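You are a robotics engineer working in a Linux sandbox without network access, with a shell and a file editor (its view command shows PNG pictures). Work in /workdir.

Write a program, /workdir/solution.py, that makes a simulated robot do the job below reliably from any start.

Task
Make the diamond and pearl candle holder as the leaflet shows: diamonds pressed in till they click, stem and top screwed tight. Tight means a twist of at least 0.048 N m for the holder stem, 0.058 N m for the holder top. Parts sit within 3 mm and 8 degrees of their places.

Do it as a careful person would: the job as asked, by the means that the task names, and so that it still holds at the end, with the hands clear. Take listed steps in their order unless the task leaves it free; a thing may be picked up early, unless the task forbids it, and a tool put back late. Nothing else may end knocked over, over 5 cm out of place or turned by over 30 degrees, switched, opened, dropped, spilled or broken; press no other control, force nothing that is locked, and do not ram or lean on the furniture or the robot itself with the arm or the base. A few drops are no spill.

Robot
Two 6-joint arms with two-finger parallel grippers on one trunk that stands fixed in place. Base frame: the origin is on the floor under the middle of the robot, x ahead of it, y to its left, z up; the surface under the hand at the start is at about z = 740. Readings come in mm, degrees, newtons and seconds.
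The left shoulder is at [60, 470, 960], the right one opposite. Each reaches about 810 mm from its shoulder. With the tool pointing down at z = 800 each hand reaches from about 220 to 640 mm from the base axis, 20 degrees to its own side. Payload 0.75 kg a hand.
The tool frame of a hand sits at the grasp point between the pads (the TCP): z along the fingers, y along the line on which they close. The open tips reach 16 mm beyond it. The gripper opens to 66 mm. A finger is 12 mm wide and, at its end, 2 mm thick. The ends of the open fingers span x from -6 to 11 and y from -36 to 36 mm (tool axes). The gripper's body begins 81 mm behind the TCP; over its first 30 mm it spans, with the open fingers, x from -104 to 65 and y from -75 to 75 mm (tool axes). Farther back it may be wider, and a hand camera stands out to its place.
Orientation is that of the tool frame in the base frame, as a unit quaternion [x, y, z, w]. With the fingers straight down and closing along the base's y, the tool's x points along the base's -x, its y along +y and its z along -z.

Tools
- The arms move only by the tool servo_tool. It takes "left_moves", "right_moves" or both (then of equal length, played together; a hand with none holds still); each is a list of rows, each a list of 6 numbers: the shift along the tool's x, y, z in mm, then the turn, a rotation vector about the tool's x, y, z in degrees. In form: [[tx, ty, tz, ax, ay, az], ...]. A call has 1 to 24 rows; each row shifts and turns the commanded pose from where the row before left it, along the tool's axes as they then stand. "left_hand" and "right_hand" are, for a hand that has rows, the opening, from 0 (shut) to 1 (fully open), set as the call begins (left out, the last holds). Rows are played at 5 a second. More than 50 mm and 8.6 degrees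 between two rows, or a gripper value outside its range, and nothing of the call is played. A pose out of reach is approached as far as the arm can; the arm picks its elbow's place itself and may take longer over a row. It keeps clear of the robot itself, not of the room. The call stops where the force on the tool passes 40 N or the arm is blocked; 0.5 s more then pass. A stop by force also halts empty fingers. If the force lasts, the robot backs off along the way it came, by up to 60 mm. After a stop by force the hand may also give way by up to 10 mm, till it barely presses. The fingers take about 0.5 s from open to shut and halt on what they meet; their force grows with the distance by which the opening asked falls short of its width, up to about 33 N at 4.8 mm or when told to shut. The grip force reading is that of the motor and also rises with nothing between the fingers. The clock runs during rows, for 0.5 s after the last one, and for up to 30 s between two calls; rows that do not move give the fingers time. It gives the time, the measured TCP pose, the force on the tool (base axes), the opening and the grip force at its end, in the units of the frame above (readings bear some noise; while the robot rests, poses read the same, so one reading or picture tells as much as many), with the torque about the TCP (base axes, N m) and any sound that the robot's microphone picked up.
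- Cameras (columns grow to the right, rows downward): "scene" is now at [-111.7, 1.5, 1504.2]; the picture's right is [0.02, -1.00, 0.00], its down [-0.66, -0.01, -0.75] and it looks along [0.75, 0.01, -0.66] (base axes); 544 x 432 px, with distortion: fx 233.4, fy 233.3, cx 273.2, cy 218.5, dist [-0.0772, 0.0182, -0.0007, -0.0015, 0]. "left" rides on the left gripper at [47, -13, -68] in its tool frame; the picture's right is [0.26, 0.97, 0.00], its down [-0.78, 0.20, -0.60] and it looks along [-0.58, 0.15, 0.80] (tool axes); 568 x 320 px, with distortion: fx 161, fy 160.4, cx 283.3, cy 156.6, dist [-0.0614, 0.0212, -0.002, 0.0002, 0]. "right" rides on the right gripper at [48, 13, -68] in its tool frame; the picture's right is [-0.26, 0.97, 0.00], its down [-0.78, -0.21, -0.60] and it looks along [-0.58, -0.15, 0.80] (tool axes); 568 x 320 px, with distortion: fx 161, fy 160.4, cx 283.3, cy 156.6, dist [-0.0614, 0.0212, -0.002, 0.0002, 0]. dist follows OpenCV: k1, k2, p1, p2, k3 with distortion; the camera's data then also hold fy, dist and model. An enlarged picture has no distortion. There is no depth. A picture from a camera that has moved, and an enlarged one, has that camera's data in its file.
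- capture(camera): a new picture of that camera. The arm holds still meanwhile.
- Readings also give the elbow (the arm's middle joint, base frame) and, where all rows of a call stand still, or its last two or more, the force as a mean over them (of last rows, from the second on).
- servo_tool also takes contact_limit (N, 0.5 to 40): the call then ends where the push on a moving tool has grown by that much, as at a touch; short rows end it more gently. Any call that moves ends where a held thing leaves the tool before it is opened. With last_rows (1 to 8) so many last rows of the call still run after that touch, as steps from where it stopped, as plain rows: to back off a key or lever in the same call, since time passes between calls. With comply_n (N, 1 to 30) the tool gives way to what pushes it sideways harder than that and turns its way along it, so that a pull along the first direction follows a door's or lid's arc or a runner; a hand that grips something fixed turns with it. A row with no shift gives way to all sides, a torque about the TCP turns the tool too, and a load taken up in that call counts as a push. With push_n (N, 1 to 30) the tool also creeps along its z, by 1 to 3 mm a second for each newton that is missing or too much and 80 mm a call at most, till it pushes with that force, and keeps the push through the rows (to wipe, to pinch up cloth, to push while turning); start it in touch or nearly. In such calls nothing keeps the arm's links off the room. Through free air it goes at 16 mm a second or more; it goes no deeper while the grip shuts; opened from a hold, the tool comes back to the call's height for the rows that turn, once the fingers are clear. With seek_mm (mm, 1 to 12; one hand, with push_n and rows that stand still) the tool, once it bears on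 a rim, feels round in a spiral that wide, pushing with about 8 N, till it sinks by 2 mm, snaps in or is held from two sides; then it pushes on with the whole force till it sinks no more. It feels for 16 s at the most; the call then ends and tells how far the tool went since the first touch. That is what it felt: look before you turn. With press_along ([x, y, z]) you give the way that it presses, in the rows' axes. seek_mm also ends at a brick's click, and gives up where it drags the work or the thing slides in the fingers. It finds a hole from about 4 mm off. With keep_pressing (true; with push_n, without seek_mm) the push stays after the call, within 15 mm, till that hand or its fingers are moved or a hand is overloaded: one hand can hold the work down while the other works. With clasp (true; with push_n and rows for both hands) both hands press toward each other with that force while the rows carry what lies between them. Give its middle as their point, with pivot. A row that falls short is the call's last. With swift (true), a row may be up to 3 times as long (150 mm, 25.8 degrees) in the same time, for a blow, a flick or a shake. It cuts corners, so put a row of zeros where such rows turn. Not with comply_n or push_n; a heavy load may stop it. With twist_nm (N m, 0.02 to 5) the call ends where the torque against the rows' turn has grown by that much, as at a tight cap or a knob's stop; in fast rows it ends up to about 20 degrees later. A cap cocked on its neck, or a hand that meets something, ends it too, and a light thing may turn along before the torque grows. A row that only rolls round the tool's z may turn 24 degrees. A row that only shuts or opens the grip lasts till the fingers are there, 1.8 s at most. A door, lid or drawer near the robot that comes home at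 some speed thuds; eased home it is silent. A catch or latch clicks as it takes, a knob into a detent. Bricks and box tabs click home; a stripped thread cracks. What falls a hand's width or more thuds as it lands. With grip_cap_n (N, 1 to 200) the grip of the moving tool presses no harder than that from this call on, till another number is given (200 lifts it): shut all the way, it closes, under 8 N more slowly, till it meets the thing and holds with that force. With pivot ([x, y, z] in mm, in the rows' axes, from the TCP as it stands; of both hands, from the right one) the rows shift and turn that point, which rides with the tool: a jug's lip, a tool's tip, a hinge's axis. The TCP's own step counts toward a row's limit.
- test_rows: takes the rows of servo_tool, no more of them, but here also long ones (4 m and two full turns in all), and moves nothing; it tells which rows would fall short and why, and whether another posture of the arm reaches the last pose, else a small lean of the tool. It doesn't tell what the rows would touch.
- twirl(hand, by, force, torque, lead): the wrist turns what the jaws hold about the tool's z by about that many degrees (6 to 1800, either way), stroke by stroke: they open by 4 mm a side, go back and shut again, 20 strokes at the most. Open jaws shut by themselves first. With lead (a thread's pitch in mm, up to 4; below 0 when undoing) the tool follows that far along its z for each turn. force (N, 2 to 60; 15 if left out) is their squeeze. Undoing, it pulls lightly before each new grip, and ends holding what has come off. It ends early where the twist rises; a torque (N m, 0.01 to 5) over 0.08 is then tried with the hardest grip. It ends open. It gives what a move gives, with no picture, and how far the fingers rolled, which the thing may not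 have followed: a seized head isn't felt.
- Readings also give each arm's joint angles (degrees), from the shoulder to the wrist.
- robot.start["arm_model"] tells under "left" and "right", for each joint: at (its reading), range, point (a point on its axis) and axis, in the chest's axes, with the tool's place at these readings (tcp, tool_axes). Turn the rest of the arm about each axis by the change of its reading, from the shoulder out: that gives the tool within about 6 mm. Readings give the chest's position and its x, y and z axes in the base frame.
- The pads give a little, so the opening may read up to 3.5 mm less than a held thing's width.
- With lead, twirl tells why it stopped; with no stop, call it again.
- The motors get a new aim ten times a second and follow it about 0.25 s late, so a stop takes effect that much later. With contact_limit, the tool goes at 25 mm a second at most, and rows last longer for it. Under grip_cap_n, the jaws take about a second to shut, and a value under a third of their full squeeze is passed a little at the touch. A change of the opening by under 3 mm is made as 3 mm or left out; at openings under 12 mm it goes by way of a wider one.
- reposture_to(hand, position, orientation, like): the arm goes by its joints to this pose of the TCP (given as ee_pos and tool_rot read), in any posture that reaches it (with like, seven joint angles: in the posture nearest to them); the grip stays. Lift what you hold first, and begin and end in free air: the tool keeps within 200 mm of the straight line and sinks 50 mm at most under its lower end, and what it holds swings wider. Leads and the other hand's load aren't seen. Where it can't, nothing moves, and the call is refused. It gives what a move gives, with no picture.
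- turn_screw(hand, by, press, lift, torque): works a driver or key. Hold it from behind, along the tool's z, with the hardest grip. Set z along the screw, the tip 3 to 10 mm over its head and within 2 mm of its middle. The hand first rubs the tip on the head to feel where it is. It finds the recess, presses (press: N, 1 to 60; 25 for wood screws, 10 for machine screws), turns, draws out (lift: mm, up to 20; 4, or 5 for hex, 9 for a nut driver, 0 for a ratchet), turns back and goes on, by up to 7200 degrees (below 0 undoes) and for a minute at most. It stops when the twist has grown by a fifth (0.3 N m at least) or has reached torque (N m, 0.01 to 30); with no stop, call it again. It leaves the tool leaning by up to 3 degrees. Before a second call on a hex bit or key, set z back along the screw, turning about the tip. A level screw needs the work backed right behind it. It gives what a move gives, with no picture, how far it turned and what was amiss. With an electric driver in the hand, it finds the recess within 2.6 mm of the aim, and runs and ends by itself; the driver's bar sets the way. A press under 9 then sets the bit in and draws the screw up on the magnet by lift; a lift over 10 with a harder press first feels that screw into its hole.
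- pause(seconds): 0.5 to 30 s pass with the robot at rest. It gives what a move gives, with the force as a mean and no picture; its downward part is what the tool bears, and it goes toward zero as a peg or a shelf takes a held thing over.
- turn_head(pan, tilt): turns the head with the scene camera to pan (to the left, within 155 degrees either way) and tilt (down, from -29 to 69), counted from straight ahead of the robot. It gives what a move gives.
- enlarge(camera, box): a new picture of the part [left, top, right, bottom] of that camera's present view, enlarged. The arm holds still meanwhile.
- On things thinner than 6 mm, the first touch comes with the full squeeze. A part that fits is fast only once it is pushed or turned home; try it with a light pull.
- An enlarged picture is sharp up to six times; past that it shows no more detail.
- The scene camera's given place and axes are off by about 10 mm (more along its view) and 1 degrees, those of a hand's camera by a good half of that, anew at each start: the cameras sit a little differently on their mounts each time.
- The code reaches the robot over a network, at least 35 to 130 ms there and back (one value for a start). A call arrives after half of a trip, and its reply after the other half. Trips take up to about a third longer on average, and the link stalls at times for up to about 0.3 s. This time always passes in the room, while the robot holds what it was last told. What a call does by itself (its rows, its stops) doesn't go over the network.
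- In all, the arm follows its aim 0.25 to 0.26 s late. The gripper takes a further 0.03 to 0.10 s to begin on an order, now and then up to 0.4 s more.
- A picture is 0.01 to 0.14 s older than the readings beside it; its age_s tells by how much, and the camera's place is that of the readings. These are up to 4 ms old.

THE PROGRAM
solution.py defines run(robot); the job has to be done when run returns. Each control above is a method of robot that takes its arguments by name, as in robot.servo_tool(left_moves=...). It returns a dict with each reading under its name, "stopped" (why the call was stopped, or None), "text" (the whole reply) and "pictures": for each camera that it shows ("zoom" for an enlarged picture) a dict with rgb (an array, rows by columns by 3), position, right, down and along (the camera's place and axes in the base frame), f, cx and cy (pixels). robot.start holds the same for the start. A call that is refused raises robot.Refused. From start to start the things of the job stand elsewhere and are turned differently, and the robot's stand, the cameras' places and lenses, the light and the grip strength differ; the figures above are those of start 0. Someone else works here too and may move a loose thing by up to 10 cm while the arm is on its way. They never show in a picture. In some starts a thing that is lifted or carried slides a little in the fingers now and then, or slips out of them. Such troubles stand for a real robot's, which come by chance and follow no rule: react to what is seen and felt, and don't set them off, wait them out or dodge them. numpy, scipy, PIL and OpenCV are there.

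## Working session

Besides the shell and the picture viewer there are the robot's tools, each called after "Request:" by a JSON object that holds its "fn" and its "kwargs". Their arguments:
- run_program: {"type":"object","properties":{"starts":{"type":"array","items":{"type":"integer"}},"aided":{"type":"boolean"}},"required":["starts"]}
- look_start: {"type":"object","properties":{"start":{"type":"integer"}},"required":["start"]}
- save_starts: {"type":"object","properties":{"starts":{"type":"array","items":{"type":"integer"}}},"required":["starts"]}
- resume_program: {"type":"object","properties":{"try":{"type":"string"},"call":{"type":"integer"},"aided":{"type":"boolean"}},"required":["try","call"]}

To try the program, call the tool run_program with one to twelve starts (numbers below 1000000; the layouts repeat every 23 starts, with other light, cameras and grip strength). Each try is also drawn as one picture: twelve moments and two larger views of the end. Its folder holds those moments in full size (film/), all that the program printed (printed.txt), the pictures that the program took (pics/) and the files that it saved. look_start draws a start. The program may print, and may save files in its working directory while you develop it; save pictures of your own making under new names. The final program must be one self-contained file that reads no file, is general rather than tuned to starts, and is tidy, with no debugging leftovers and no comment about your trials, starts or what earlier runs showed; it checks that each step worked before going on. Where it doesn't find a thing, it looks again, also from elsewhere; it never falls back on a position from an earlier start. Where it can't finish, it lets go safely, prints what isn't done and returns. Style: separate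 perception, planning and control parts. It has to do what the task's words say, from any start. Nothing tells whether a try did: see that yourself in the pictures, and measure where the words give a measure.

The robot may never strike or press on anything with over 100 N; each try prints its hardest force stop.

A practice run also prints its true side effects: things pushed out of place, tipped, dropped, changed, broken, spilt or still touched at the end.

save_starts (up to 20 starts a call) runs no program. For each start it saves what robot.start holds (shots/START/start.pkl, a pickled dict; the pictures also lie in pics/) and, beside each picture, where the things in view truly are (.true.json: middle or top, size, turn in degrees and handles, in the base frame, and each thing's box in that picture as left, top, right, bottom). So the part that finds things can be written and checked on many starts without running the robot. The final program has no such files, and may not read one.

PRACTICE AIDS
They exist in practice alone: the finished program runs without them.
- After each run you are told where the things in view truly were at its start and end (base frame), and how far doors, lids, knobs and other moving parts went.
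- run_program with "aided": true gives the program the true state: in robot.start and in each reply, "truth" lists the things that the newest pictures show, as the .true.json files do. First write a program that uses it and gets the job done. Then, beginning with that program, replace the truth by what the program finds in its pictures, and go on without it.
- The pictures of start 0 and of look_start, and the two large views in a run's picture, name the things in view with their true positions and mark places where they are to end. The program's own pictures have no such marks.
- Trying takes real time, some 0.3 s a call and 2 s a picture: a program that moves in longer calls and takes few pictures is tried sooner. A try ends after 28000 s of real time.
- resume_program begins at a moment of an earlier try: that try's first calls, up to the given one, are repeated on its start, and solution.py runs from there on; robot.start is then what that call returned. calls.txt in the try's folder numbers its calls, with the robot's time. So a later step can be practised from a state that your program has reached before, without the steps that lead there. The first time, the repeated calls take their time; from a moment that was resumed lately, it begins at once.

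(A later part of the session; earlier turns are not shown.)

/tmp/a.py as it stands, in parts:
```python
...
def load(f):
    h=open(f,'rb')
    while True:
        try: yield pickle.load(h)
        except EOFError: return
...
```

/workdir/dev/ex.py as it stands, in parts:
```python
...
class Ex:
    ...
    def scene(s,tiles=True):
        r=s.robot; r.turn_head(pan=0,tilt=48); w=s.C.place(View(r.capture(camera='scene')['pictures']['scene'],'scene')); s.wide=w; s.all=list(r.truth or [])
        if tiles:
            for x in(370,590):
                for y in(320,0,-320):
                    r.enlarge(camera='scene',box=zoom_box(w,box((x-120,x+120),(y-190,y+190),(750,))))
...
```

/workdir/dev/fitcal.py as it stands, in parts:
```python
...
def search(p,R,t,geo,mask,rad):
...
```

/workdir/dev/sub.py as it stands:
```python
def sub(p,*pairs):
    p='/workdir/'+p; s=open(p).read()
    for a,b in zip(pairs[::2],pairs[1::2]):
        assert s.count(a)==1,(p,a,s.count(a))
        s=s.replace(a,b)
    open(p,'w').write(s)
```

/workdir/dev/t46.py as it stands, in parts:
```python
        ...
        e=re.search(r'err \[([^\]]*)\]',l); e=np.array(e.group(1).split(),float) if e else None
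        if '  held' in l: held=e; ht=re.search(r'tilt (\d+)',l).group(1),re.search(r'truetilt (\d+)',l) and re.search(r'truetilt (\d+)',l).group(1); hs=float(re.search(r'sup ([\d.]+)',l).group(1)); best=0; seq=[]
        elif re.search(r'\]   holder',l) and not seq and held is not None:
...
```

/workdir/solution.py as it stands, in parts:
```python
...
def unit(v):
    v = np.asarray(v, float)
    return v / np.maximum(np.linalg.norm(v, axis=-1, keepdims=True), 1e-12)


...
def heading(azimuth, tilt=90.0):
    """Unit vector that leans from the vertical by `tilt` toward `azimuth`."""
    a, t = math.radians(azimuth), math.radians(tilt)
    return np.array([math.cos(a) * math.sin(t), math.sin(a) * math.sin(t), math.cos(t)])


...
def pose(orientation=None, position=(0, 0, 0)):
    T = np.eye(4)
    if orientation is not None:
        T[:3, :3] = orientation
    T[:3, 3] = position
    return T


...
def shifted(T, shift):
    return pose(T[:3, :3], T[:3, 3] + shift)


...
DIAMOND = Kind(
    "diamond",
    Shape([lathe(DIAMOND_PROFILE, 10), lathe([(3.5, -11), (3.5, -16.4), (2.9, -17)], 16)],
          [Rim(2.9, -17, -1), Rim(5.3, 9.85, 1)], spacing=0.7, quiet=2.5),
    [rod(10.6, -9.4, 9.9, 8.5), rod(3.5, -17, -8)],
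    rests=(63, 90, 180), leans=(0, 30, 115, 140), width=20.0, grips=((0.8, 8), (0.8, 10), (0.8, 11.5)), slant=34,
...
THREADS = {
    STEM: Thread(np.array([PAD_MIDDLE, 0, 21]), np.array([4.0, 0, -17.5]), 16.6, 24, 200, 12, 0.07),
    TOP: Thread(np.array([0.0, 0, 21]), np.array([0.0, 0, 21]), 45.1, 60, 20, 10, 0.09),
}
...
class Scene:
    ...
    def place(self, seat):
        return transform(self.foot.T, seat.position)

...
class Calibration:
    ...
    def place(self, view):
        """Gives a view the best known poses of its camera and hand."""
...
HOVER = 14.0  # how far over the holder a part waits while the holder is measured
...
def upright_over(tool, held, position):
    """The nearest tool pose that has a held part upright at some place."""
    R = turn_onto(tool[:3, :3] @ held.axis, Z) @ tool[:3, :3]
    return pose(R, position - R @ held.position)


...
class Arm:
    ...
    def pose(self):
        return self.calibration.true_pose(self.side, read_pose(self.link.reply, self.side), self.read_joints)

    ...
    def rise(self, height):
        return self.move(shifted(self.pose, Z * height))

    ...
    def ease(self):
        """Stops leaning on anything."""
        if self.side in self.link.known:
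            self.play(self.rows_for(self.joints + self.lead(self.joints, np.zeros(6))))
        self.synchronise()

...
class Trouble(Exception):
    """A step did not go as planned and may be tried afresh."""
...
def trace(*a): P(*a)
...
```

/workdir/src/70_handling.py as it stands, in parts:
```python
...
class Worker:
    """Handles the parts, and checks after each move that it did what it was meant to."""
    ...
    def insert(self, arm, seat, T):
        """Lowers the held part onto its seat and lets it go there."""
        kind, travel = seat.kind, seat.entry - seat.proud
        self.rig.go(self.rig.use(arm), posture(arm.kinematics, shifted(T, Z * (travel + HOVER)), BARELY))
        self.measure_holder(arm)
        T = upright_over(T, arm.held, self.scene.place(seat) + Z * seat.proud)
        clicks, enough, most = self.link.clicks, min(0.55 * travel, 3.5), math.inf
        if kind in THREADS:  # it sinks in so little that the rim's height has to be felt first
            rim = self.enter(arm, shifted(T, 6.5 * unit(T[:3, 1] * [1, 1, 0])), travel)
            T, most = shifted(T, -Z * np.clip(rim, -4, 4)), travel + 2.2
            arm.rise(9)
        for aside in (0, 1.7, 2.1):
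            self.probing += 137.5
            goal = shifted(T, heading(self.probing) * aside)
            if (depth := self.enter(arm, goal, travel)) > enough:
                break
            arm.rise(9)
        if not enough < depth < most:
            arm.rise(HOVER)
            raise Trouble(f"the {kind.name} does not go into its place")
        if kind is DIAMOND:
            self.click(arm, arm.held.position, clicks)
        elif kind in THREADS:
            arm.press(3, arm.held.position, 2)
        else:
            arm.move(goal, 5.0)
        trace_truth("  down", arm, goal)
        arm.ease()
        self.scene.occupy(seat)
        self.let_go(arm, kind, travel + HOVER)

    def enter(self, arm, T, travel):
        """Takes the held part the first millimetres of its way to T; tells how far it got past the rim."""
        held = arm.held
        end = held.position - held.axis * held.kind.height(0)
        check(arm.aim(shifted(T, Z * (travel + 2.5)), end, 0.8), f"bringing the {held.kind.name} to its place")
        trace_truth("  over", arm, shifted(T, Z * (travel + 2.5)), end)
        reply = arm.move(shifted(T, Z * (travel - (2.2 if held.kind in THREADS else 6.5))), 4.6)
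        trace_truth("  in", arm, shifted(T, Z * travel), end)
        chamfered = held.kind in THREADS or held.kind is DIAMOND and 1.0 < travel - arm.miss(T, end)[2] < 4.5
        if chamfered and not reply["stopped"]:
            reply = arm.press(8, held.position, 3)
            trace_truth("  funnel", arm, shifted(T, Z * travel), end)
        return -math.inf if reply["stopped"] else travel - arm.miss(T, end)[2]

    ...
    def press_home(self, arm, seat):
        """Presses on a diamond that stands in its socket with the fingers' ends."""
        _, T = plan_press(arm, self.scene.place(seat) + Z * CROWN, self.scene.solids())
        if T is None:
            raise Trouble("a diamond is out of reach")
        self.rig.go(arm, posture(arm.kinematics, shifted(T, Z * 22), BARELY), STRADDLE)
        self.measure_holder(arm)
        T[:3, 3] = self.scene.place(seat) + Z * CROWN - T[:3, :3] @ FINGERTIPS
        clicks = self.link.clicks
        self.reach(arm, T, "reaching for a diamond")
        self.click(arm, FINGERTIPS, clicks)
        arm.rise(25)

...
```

```bash
cd /workdir; cat > dev/t58.py <<'E'
# final offsets of band and candle from the truth of the last picture
import pickle,sys,glob,re,numpy as np
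np.set_printoptions(precision=1,suppress=True,linewidth=200)
allc=[];allb=[];allt=[]
for d in sorted(glob.glob('runs/'+sys.argv[1])):
    try: f=open(d+'/log.pks','rb'); txt=open(d+'/o.txt').read()
    except: continue
    if 'END' not in txt: continue
    last={}
    while True:
        try: n,kw,r=pickle.load(f)
        except Exception: break
        if isinstance(r,dict) and n in('enlarge','capture'):
            for t in r.get('truth') or []: last[t['name']]=t
    c,b,t,ft=[np.array(last[k]['centre']) for k in('votive candle','pearl band','holder top','holder foot')]
    tail=txt[txt.rfind('=== STEP 13'):].split('\n')
    g=lambda key,pat:[np.array(m.group(1).split(),float) for l in tail if key in l and (m:=re.search(pat+r' \[([^\]]*)\]',l))]
    i=max(k for k,l in enumerate(tail) if ' down miss' in l) if any(' down miss' in l for l in tail) else 0
    tail=tail[:i+1]
    try: held=g('  held','err')[-1]; hold=g('  holder','err')[-1]; down=g('down miss','miss')[-1]
    except Exception: continue
    allc.append(c-t); allb.append(b-t); allt.append(t-ft)
    print(d[5:],'candle-top',(c-t),'tilt',last['votive candle']['tilt'],'rel',hold-held,'down',down,'pred',(hold-held+down)[:2])
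for n,a in(('candle',allc),('band',allb),('top',allt)):
    a=np.array(a); r=np.hypot(a[:,0],a[:,1]); print(n,'mean',a.mean(0),'rms r %.2f'%np.sqrt((r**2).mean()-.33),'max %.1f'%r.max())
E
python3 dev/t58.py '04[123]_*'; sed -n 60,200p src/22_parts.py
```

```text
041_start1 candle-top [ 0.  0. 24.] tilt 0 rel [-1.4 -0.7 -1.1] down [-0.  -0.2  0.1] pred [-1.4 -0.9]
041_start13 candle-top [ 1.  1. 24.] tilt 0 rel [ 0.1 -1.3 -0.2] down [0.4 0.4 0.2] pred [ 0.5 -0.9]
041_start2 candle-top [-2.  0. 24.] tilt 0 rel [-1.4 -0.5 -4.3] down [-0.6  0.6  2.4] pred [-2.   0.1]
041_start23 candle-top [ 0.  2. 24.] tilt 0 rel [ 0.  -1.1 -2.3] down [0.3 0.6 1. ] pred [ 0.3 -0.5]
041_start24 candle-top [ 0.  1. 24.] tilt 0 rel [-1.6 -0.6 -2.9] down [0.7 0.2 1.6] pred [-0.9 -0.4]
041_start27 candle-top [ 0.  1. 24.] tilt 0 rel [ 0.3 -0.5 -1. ] down [ 0.3  0.8 -0.2] pred [0.6 0.3]
041_start29 candle-top [ 0.  0. 24.] tilt 0 rel [ 1.8 -1.4 -6.8] down [-0.3  1.5  4. ] pred [1.5 0.1]
041_start3 candle-top [ 2. -1. 23.] tilt 0 rel [ 0.7 -2.  -1.9] down [ 1.2 -0.1  0.4] pred [ 1.9 -2.1]
042_start32 candle-top [ 0.  0. 24.] tilt 0 rel [-0.1 -0.8 -0.5] down [0.2 0.6 0.3] pred [ 0.1 -0.2]
042_start33 candle-top [-1. -1. 24.] tilt 0 rel [-2.6 -1.9 -1.4] down [0.1 0.3 0.5] pred [-2.5 -1.6]
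042_start35 candle-top [ 0.  0. 24.] tilt 0 rel [ 1.8 -0.1 -2.1] down [0.2 0.1 1.2] pred [2. 0.]
042_start36 candle-top [ 0.  0. 24.] tilt 0 rel [-0.4 -0.5 -0.6] down [ 0.  -0.7  0.6] pred [-0.4 -1.2]
042_start37 candle-top [ 0.  0. 24.] tilt 0 rel [-0.9  0.1 -2.2] down [0.2 0.1 1.5] pred [-0.7  0.2]
042_start38 candle-top [ 0.  1. 24.] tilt 0 rel [-1.4 -0.2 -1.7] down [0.5 0.5 1.2] pred [-0.9  0.3]
042_start39 candle-top [ 1.  0. 24.] tilt 0 rel [ 0.9 -1.9 -1.4] down [0.9 0.2 0.3] pred [ 1.8 -1.7]
042_start40 candle-top [-1.  0. 23.] tilt 0 rel [ 1.1 -0.9 -0.5] down [-1.   0.3  0.2] pred [ 0.1 -0.6]
042_start41 candle-top [ 0.  1. 24.] tilt 0 rel [-0.4  0.  -0.5] down [0.2 0.4 0. ] pred [-0.2  0.4]
042_start42 candle-top [ 0.  0. 24.] tilt 0 rel [ 0.1 -1.7 -0.8] down [-0.1 -0.2 -0.2] pred [ 0.  -1.9]
042_start50 candle-top [ 1.  1. 24.] tilt 0 rel [ 1.9 -2.3 -4.3] down [0.6 0.9 3.7] pred [ 2.5 -1.4]
043_start51 candle-top [ 2.  0. 24.] tilt 0 rel [ 0.  -0.6 -4.4] down [1.5 2.2 3.1] pred [1.5 1.6]
043_start52 candle-top [ 1.  2. 24.] tilt 0 rel [ 2.  -0.6 -3.9] down [-0.3  0.6  1.8] pred [ 1.7 -0. ]
043_start53 candle-top [ 0.  3. 24.] tilt 0 rel [ 1.1  2.8 -5. ] down [1.2 1.2 6.6] pred [2.3 4. ]
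043_start54 candle-top [-1.  1. 24.] tilt 0 rel [-1.6 -1.9 -1.6] down [-0.6  0.7  0.1] pred [-2.2 -1.2]
043_start57 candle-top [ 2. -2. 24.] tilt 0 rel [-0.5 -2.6  4.9] down [ 0.5 -0.2  0.1] pred [ 0.  -2.8]
043_start58 candle-top [-1.  2. 24.] tilt 0 rel [ 0.7  0.5 -0.4] down [0.2 0.4 0.6] pred [0.9 0.9]
043_start60 candle-top [ 0.  1. 24.] tilt 0 rel [-1.4 -0.5 -3.1] down [0.7 1.  2.1] pred [-0.7  0.5]
043_start62 candle-top [ 0.  0. 24.] tilt 0 rel [ 0.  -1.1 -1.4] down [ 0.3 -0.5  0.4] pred [ 0.3 -1.6]
candle mean [ 0.1  0.5 23.9] rms r 1.36 max 3.0
band mean [-0.  0.  3.] rms r 0.72 max 1.4
top mean [  0.   0. 105.] rms r nan max 0.0
        return [turn_onto(Z, heading(azimuth, tilt)) for tilt in self.rests + self.leans
                for azimuth in np.linspace(0, 360, 1 + int(steps * heading(0, tilt)[0]), False)]


RING = 31.0
SOCKETS = circle(RING, 0, 6)[:, :2]
DIAMOND_PROFILE = np.array([(5.5, 9.85), (9.7, 7.3), (11, 4.5), (11, -2.85), (7.95, -6.5), (3.75, -11)])
CROWN = 10.5  # a little over the top of a diamond that has yet to be pressed in
PEARL_PROFILE = [(12 * math.cos(a), 12 * math.sin(a)) for a in np.linspace(-1.03, 1.03, 11)]

FOOT = Kind(
    "holder foot",
    Shape([lathe([(47.2, 0), (50.35, 4), (47.1, 8)], 48)],
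          [Rim(r, 17.5, 1, tuple(c)) for c in SOCKETS for r in (8.75, 6.45)] + [Rim(8.8, 17.5, 1), Rim(5.7, 17.5, 1)],
          spacing=1.5),
    [rod(50, 0, 8)] + [rod(8.8, 7, 17.5, centre=c) for c in [(0, 0), *SOCKETS]],
    rests=(0,), leans=(), width=16.6, grips=(), slant=0)
DIAMOND = Kind(
    "diamond",
    Shape([lathe(DIAMOND_PROFILE, 10), lathe([(3.5, -11), (3.5, -16.4), (2.9, -17)], 16)],
          [Rim(2.9, -17, -1), Rim(5.3, 9.85, 1)], spacing=0.7, quiet=2.5),
    [rod(10.6, -9.4, 9.9, 8.5), rod(3.5, -17, -8)],
    rests=(63, 90, 180), leans=(0, 30, 115, 140), width=20.0, grips=((0.8, 8), (0.8, 10), (0.8, 11.5)), slant=34,
    ball=True)
SET_DIAMOND = replace(DIAMOND, shape=Shape([lathe(DIAMOND_PROFILE[:-1] * [0.98, 1], 24)]))  # whatever its spin
STEM = Kind(
    "holder stem",
    Shape([lathe([(9.05, -37), (9.05, -27.1)], 24), lathe([(3.9, -27.1), (3.9, 43.5), (2.9, 44.5)], 16)],
          [Rim(9.05, -27.1, 1), Rim(2.9, 44.5, 1)], spacing=1.0),
    [rod(3.9, -44.5, 44.5), rod(9, -37, -27)],
    rests=(94,), leans=(0, 80, 105), width=6.7, grips=((24, 8), (24, 12), (10, 12.5)), slant=66)
WHITE_PEARL = Kind(
    "white pearl",
    Shape([lathe(PEARL_PROFILE)], [Rim(5.8, 10.3 * face, face, inset=0.5) for face in (1, -1)], spacing=0.8),
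    [rod(11.7, -10.3, 10.3, 9)],
    rests=(0, 67, 90), leans=(22, 45), width=21.8, grips=((0, 8), (0, 10), (0, 11.5)), slant=32, hue="cream",
    two_ended=True, ball=True)
PINK_PEARL = replace(WHITE_PEARL, name="pink pearl", hue="pink")
PEARLS = (WHITE_PEARL, PINK_PEARL)
TOP = Kind(
    "holder top",
    Shape([lathe([(23, -3.7), (23, 23.5)], 40)],
          [Rim(23, 23.5, 1), Rim(20.6, 23.5, 1), Rim(21, -4.5, 1), Rim(26.4, -6, 1), Rim(8.2, -10.7, 1),
           Rim(4.25, -10.7, 1)]),
    [rod(8.3, -24, -7), rod(26.4, -7, -3.7), rod(23, -4, 24)],
    rests=(0, 45, 97, 180), leans=(20, 65), width=45.1, grips=((14, 6), (14, 10), (10, 10)), slant=30, squeeze=15)
BAND = Kind(
    "pearl band",
    Shape([lathe([(25.8, -6.5), (28.3, -4.5), (28.3, 4.5), (25.8, 6.5)], 40)],
          [Rim(23.7, 6.5, 1), Rim(23.7, -6.5, 1), Rim(23.7, 6.5, -1), Rim(23.7, -6.5, -1)]),
    [rod(28.3, -6.7, 6.7, bore=23.7)],
    rests=(0,), leans=(10, 20, 30, 90), width=55.9, grips=((0, 9), (0, 10.5), (0, 12)), slant=22, squeeze=12,
    hue="cream", two_ended=True)
CANDLE = Kind(
    "candle",
    Shape([lathe([(17.2, -19.75), (18, -19), (18, 19), (17.2, 19.75)], 40), lathe([(1.5, 21), (4, 26), (0.6, 35)], 12)],
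          [Rim(17.2, 19.75, 1), Rim(17.2, -19.75, -1)], spacing=1.0),
    [rod(18, -19.75, 19.75), rod(4, 19, 35)],
    rests=(0, 90), leans=(20, 45, 70, 110), width=34.8, grips=((16, 12), (8, 10), (0, 10)), slant=22, squeeze=12,
    hue="purple")


@dataclass(eq=False)
class Part:
    kind: Kind
    T: np.ndarray

    @property
    def position(self):
        return self.T[:3, 3]

    @property
    def axis(self):
        return self.T[:3, 2]

    def moved(self, T):
        return Part(self.kind, T @ self.T)

    def solids(self, padding=0.0):
        return [solid.moved(self.T, padding) for solid in self.kind.bulk]

    def spheres(self):
        return np.c_[transform(self.T, self.kind.spheres[:, :3]), self.kind.spheres[:, 3]]

    def lowest(self):
        spheres = self.spheres()
        return float((spheres[:, 2] - spheres[:, 3]).min())

    def outline(self, margin=0.0):
        """Points whose convex hull holds the part."""
        spheres = self.spheres()
        return np.vstack([spheres[:, :3] + way * (spheres[:, 3:] + margin) for way in (X, Y, Z, -X, -Y, -Z)])


@dataclass(eq=False)
class Seat(Part):
    """A part's place in the foot's frame."""

    mouth: float  # height at which the part's lower end first meets the holder
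    proud: float  # how far above its place the part is let go

    @property
    def entry(self):
        """How far above its place the part first meets the holder."""
        return self.mouth + self.kind.height(0) - self.T[2, 3]


DIAMOND_SEATS = [Seat(DIAMOND, pose(position=(*centre, 26.5)), 17.5, 1.3) for centre in SOCKETS]
STEM_SEAT, *PEARL_SEATS, TOP_SEAT, BAND_SEAT, CANDLE_SEAT = (
    Seat(kind, pose(position=Z * height), mouth, proud) for kind, height, mouth, proud in (
        (STEM, 54.2, 17.5, 3.8),
        (WHITE_PEARL, 38.0, 99.0, 1.5),
        (PINK_PEARL, 59.0, 99.0, 1.5),
        (WHITE_PEARL, 80.0, 99.0, 1.5),
        (TOP, 114.0, 99.0, 3.7),
        (BAND, 117.0, 138.0, 1.5),
        (CANDLE, 129.75, 138.0, 1.2),
    ))
SEATS = [*DIAMOND_SEATS, STEM_SEAT, *PEARL_SEATS, TOP_SEAT, BAND_SEAT, CANDLE_SEAT]  # in the leaflet's order


@dataclass
class Thread:
    """How a part is screwed on."""

    running: np.ndarray  # where its origin lies in the tool's frame while it is run home
    tightening: np.ndarray  # and while it is tightened, for which the stem is held by its collar
    width: float  # the opening that the fingers read in that second grip
    gap: float  # the opening between strokes
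    squeeze: float
    push: float  # keeps the foot from turning along
    snug: float  # the twist, in N m, at which its tightening goes over to small steps


THREADS = {
    STEM: Thread(np.array([PAD_MIDDLE, 0, 21]), np.array([4.0, 0, -17.5]), 16.6, 24, 200, 12, 0.07),
    TOP: Thread(np.array([0.0, 0, 21]), np.array([0.0, 0, 21]), 45.1, 60, 20, 10, 0.09),
}
PITCH = 1.25
# Twists at the wrist, in N m: of a part that has run home, the least that counts as tight, and the one aimed at.
# The last two allow for the wrist's own friction on top of what the task asks./workdir/dev/t58.py:25: RuntimeWarning: invalid value encountered in sqrt
  a=np.array(a); r=np.hypot(a[:,0],a[:,1]); print(n,'mean',a.mean(0),'rms r %.2f'%np.sqrt((r**2).mean()-.33),'max %.1f'%r.max())
```

```bash
cd /workdir; cp -r src dev/src_043; python3 - <<'E'
exec(open('dev/sub.py').read())
sub('src/70_handling.py',
'''        T = upright_over(T, arm.held, self.scene.place(seat) + Z * seat.proud)
        clicks, enough, most = self.link.clicks, min(0.55 * travel, 3.5), math.inf
        if kind in THREADS:  # it sinks in so little that the rim's height has to be felt first
            rim = self.enter(arm, shifted(T, 6.5 * unit(T[:3, 1] * [1, 1, 0])), travel)
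            T, most = shifted(T, -Z * np.clip(rim, -4, 4)), travel + 2.2
            arm.rise(9)
        for aside in (0, 1.7, 2.1):
            self.probing += 137.5
            goal = shifted(T, heading(self.probing) * aside)
            if (depth := self.enter(arm, goal, travel)) > enough:
                break
            arm.rise(9)
        if not enough < depth < most:
            arm.rise(HOVER)
            raise Trouble(f"the {kind.name} does not go into its place")
        if kind is DIAMOND:
''',
'''        clicks = self.link.clicks
        goal = self.feel_way(arm, upright_over(T, arm.held, self.scene.place(seat) + Z * seat.proud), travel)
        if kind is DIAMOND:
''',
'''    def enter(self, arm, T, travel):
''',
'''    def feel_way(self, arm, T, travel):
        """Gets the held part past its seat's rim, trying beside T if need be; returns the pose to go on to."""
        kind, enough, most = arm.held.kind, min(0.55 * travel, 3.5), math.inf
        if kind in THREADS:  # it sinks in so little that the rim's height has to be felt first
            rim = self.enter(arm, shifted(T, 6.5 * unit(T[:3, 1] * [1, 1, 0])), travel)
            T, most = shifted(T, -Z * np.clip(rim, -4, 4)), travel + 2.2
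            if not self.withdraw(arm):
                return T
        for aside in (0, 1.7, 2.1):
            self.probing += 137.5
            goal = shifted(T, heading(self.probing) * aside)
            depth = self.enter(arm, goal, travel)
            if enough < depth < most or not self.withdraw(arm):
                return goal
            if depth >= most:
                break
        arm.rise(HOVER)
        raise Trouble(f"the {kind.name} does not go into its place")

    def withdraw(self, arm):
        """Draws the held part back from its seat; tells whether it came, which it doesn't once a thread has it."""
        level = arm.pose[2, 3]
        arm.rise(9)
        caught = arm.held.kind in THREADS and arm.pose[2, 3] - level < 3.5
        trace("  withdrawn", round(arm.pose[2, 3] - level, 1), caught)
        if caught:
            arm.ease()
        return not caught

    def enter(self, arm, T, travel):
''')
E
cat > dev/x40.py <<'E'
# hook: the rim probe goes straight into the hole; stop after the top
_enter=Worker.enter; _first={}
def _e(self,arm,T,travel):
    k=arm.held.kind
    if k in THREADS and k not in _first:
        _first[k]=1; T=shifted(T,-6.0*unit(T[:3,1]*[1,1,0]))
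    return _enter(self,arm,T,travel)
Worker.enter=_e
E
grep "=== STEP 7\|=== STEP 11" runs/043_start5[27]/o.txt; dev/build.sh 043_start57/step07.pkl dev/x40.py; tail -9 solution.py
```

```text
runs/043_start52/o.txt:[396] === STEP 7 holder stem t 766 cpu 151 wall 946
runs/043_start52/o.txt:[616] === STEP 11 holder top t 1171 cpu 214 wall 1505
runs/043_start57/o.txt:[334] === STEP 7 holder stem t 647 cpu 135 wall 817
runs/043_start57/o.txt:[564] === STEP 11 holder top t 1078 cpu 203 wall 1363
RESUME='043_start57/step07.pkl'
# hook: the rim probe goes straight into the hole; stop after the top
_enter=Worker.enter; _first={}
def _e(self,arm,T,travel):
    k=arm.held.kind
    if k in THREADS and k not in _first:
        _first[k]=1; T=shifted(T,-6.0*unit(T[:3,1]*[1,1,0]))
    return _enter(self,arm,T,travel)
Worker.enter=_e
```

Request:
{"fn": "resume_program", "kwargs": {"try": "043_start57", "call": 334, "aided": true}}

```text
start 57: the program ran to its end; ended at 1497 s after 470 calls; force stops 0; side effects: none; picture: runs/044_start57/film.png
truly, at the start (base frame, mm): holder foot middle [463.0, 159.0, 749.0], turned 106.0 degrees; large white pearl middle [451.0, -18.0, 762.0], turned -53.0 degrees; large pink pearl middle [469.0, -225.0, 750.0], turned 172.0 degrees; large white pearl middle [525.0, -195.0, 762.0], turned 36.0 degrees; pearl band middle [436.0, -143.0, 759.0], turned -28.0 degrees; votive candle middle [605.0, -226.0, 767.0], turned 61.0 degrees; large diamond middle [326.0, 367.0, 750.0], turned 24.0 degrees; large diamond middle [411.0, 330.0, 753.0], turned 180.0 degrees; large diamond middle [465.0, 268.0, 761.0], turned -90.0 degrees; large diamond middle [504.0, 436.0, 750.0], turned 54.0 degrees; large diamond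 middle [515.0, 320.0, 761.0], turned -90.0 degrees; large diamond middle [515.0, 268.0, 761.0], turned -90.0 degrees; holder stem middle [575.0, 320.0, 793.0], turned -90.0 degrees; holder top middle [552.0, 26.0, 763.0], turned -148.0 degrees; diamond stand middle [520.0, 320.0, 747.0], turned -90.0 degrees; pearl stand middle [535.0, -100.0, 750.0], turned -90.0 degrees
truly, at the end (base frame, mm): holder foot middle [331.0, 16.0, 749.0], turned 92.0 degrees; large white pearl middle [331.0, 16.0, 778.0], turned -45.0 degrees; large pink pearl middle [330.0, 16.0, 799.0], turned 101.0 degrees; large white pearl middle [330.0, 16.0, 820.0], turned 53.0 degrees; pearl band middle [330.0, 17.0, 857.0], turned -9.0 degrees; votive candle middle [331.0, 16.0, 878.0], turned 83.0 degrees; large diamond middle [358.0, 2.0, 763.0], turned 69.0 degrees; large diamond middle [331.0, -15.0, 763.0], turned -119.0 degrees; large diamond middle [304.0, 0.0, 763.0], turned 166.0 degrees; large diamond middle [357.0, 33.0, 763.0], turned 54.0 degrees; large diamond middle [303.0, 31.0, 763.0], turned 83.0 degrees; large diamond middle [330.0, 47.0, 763.0], turned -115.0 degrees; holder stem middle [331.0, 16.0, 794.0], turned -172.0 degrees; holder top middle [331.0, 16.0, 854.0], turned 122.0 degrees; diamond stand middle [518.0, 320.0, 747.0], turned -90.0 degrees
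Trying again: the holder stem does not go into its place
The candle holder is made.
```

```bash
cd /workdir; grep -v "found\|\] holder (" runs/044_start57/o.txt | awk '/STEP 7/{p=1} /STEP 8/{p=0} /STEP 11/{p=1} /STEP 12/{p=0} p' | grep "withdrawn\|miss\|TROUBLE\|held\|stroke\|sits" | sed -E 's/ +/ /g; s/truetilt/tt/; s/stopped in row.*angle//' | cut -c1-150
```

```text
[357] held sup 0.58 n 218 at [384.9 123.8 818.5] tilt 0 moved [ 0.1 -0.1 0.1] 0 deg err [ 1.9 2.8 -0.5] tt 0
[367] over miss [-0.1 -0.6 0.1] F [0.7, -1.2, 2.8] gap 6.6 
[368] in miss [-0.2 -0.3 -2.2] F [1.1, -1.3, 2.7] gap 6.6 
[369] funnel miss [ 0.6 -1. -3.6] F [1.1, -1.0, 11.4] gap 6.6 
[370] withdrawn 8.0 False
[375] over miss [ 0.3 -0.1 1.5] F [-0.9, 1.6, 5.9] gap 6.6 
[376] in miss [ 0.4 -0.4 3.9] F [-3.0, 6.7, 8.7] gap 6.6 
[377] funnel miss [ 1.7 -1.3 3.8] F [-4.1, 8.5, 16.0] gap 6.9 
[378] withdrawn 8.7 False
[383] over miss [-0.3 0.1 1.2] F [1.2, -3.1, 7.5] gap 6.6 
[384] in miss [ 0.2 -1. 3.6] F [0.7, -2.2, 12.5] gap 6.9 
[385] funnel miss [ 1.1 -1.5 3.5] F [1.9, -4.1, 20.3] gap 6.9 
[386] withdrawn 8.6 False
[387] over miss [-0.5 -0.6 2.2] F [-5.2, 9.9, 0.3] gap 6.6 
[388] in miss [ 1.2 -2.4 3.2] F [3.4, -4.4, 13.3] gap 6.9 
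[389] funnel miss [ 1.4 -2.2 3.2] F [-1.9, 4.3, 18.8] gap 6.9 
[390] withdrawn 7.4 False
[391] TROUBLE the holder stem does not go into its place 
[406] held sup 0.78 n 219 at [312.9 202.3 817.8] tilt 3 moved [0.2 0.2 0.4] 3 deg err [ 1.9 1.3 -1.2] tt 2
[411] over miss [-0. 0. -0.1] F [1.0, -1.3, 3.4] gap 6.6 
[412] in miss [ 0.1 -0.2 -0.7] F [0.5, -1.9, 8.4] gap 6.6 
[413] funnel miss [ 0.4 -0.5 -0.8] F [1.7, -2.3, 15.2] gap 6.6 
[414] withdrawn 9.8 False
[415] over miss [ 0.5 0.2 -0. ] F [1.2, -0.9, 3.1] gap 6.6 
[416] in miss [ 0.4 -0. -1.8] F [1.1, -2.7, 3.1] gap 6.6 
[417] funnel miss [ 0.6 -1.5 -4.1] F [-1.8, 3.9, 7.9] gap 6.6 
[418] down miss [ 0.3 -1.4 -0.2] F [4.0, -5.4, 14.4] gap 6.6 
[425] sits sup 0.65 n 308 at [335.5 12.4 798.1] tilt 0 moved [ 0.1 -0.3 0.2] 0 deg err [1.5 2.4 0.1] tt 0
[435] stroke 310 2.73 [332.4 14.1 816.3] F [-3.8, 7.5, 13.8] Mz 0.03 gap 6.6 foot [334.0, 10.0, 749.0] yaw 91 t0 stem [334.0, 10.0, 797.0] yaw 148 t0
[448] stroke 310 1.65 [333.8 13.4 816.4] F [-0.2, 2.1, 15.3] Mz -0.02 gap 6.6 foot [334.0, 10.0, 749.0] yaw 91 t0 stem [334.0, 10.0, 796.0] yaw -163 t
[460] stroke 309 0.58 [333.4 13.6 815.9] F [1.0, -1.2, 17.7] Mz 0.09 gap 6.6 foot [334.0, 9.0, 749.0] yaw 91 t0 stem [334.0, 9.0, 795.0] yaw -111 t0
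[473] stroke 309 -0.50 [333.4 13.6 807. ] F [5.0, -10.5, 10.8] Mz 0.02 gap 6.6 foot [334.0, 10.0, 749.0] yaw 90 t0 stem [334.0, 10.0, 794.0] yaw 103 t
[486] stroke 7 -0.52 [338. 16.2 775.6] F [-5.1, 7.4, -1.9] Mz -0.05 gap 16.5 stopped in row 4 (left hand): the torque grew by the amount foot [334.0, 
[490] stroke 5 -0.54 [338.4 16.2 775.3] F [2.8, -4.0, 8.7] Mz 0.21 gap 16.5 foot [334.0, 10.0, 749.0] yaw 91 t0 stem [333.0, 10.0, 794.0] yaw 96 t0
[497] sits sup 0.67 n 279 at [335.6 12.9 794. ] tilt 0 moved [ 0.5 0.4 -0. ] 0 deg err [2.6 2.9 0. ] tt 0
[632] held sup 0.70 n 578 at [404.2 103.6 807.5] tilt 2 moved [ 0.7 0.3 -0. ] 2 deg err [ 1.2 2.6 -0.5] tt 2
[636] over miss [0. 0.2 0.7] F [0.5, 0.0, 3.4] gap 45.3 
[637] in miss [ 0.6 -0.4 -1.2] F [-0.2, -1.7, 3.6] gap 45.3 
[638] funnel miss [ 0.5 -1.1 -4.1] F [1.4, -3.3, 11.9] gap 45.0 
[639] withdrawn 7.5 False
[644] over miss [ 0.6 -0.3 1.7] F [0.8, 0.2, 7.0] gap 45.0 
[645] in miss [2.2 0.7 0.5] F [2.7, -2.1, 9.6] gap 45.0 
[646] funnel miss [ 0.9 0.9 -1.8] F [0.9, -1.3, 14.7] gap 44.7 
[647] withdrawn 2.0 True
[649] down miss [-1. 4. 3.7] F [2.8, -3.8, 3.4] gap 44.7 
[656] sits sup 0.64 n 704 at [333. 18.5 858.3] tilt 0 moved [0.1 0.1 0.8] 1 deg err [2. 2.5 0.3] tt 0
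[665] stroke 310 2.62 [333. 18.5 873.3] F [0.6, -1.4, 11.2] Mz 0.03 gap 44.7 foot [331.0, 16.0, 749.0] yaw 91 t0 top [331.0, 16.0, 857.0] yaw 49 t0
[678] stroke 310 1.55 [331.9 19. 872.6] F [1.3, -1.9, 11.1] Mz 0.0 gap 44.4 foot [331.0, 16.0, 749.0] yaw 92 t0 top [331.0, 16.0, 856.0] yaw 97 t0
[691] stroke 310 0.47 [332.7 18.8 873.5] F [-1.2, 1.8, 11.7] Mz 0.05 gap 44.1 foot [331.0, 16.0, 749.0] yaw 92 t0 top [331.0, 16.0, 855.0] yaw 147 t0
[703] stroke 107 0.10 [332.8 18.7 873.1] F [-2.9, 5.1, -1.6] Mz -0.07 gap 44.1 stopped in row 16 (left hand): the torque grew by the amount foot [331.
[714] stroke 5 0.09 [332.4 19.1 871.6] F [-3.8, 6.4, -3.4] Mz -0.04 gap 44.1 stopped in row 3 (left hand): the torque grew by the amount foot [331.0, 
[718] stroke 5 0.07 [332.6 19.1 871.5] F [-1.5, 1.5, 4.9] Mz 0.25 gap 44.1 foot [331.0, 16.0, 749.0] yaw 92 t0 stem [331.0, 16.0, 794.0] yaw 96 t0 top
[725] sits sup 0.70 n 704 at [332.4 18.1 854.2] tilt 1 moved [-0. -0.3 0.8] 1 deg err [1.4 2.1 0.2] tt 0
```

```bash
cd /workdir; python3 dev/final.py; python3 -m pyflakes solution.py; grep -n "open(\|pickle\|truth\|import " solution.py; md5sum solution.py
```

```text
2860 lines
3:import math
4:from dataclasses import dataclass, field, replace
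5:from functools import cached_property, lru_cache
6:from itertools import islice
8:import cv2
9:import numpy as np
10:from scipy.spatial.transform import Rotation
3427de3eda22d8984b2da4890708f630  solution.py
python3.13: No module named pyflakes
```

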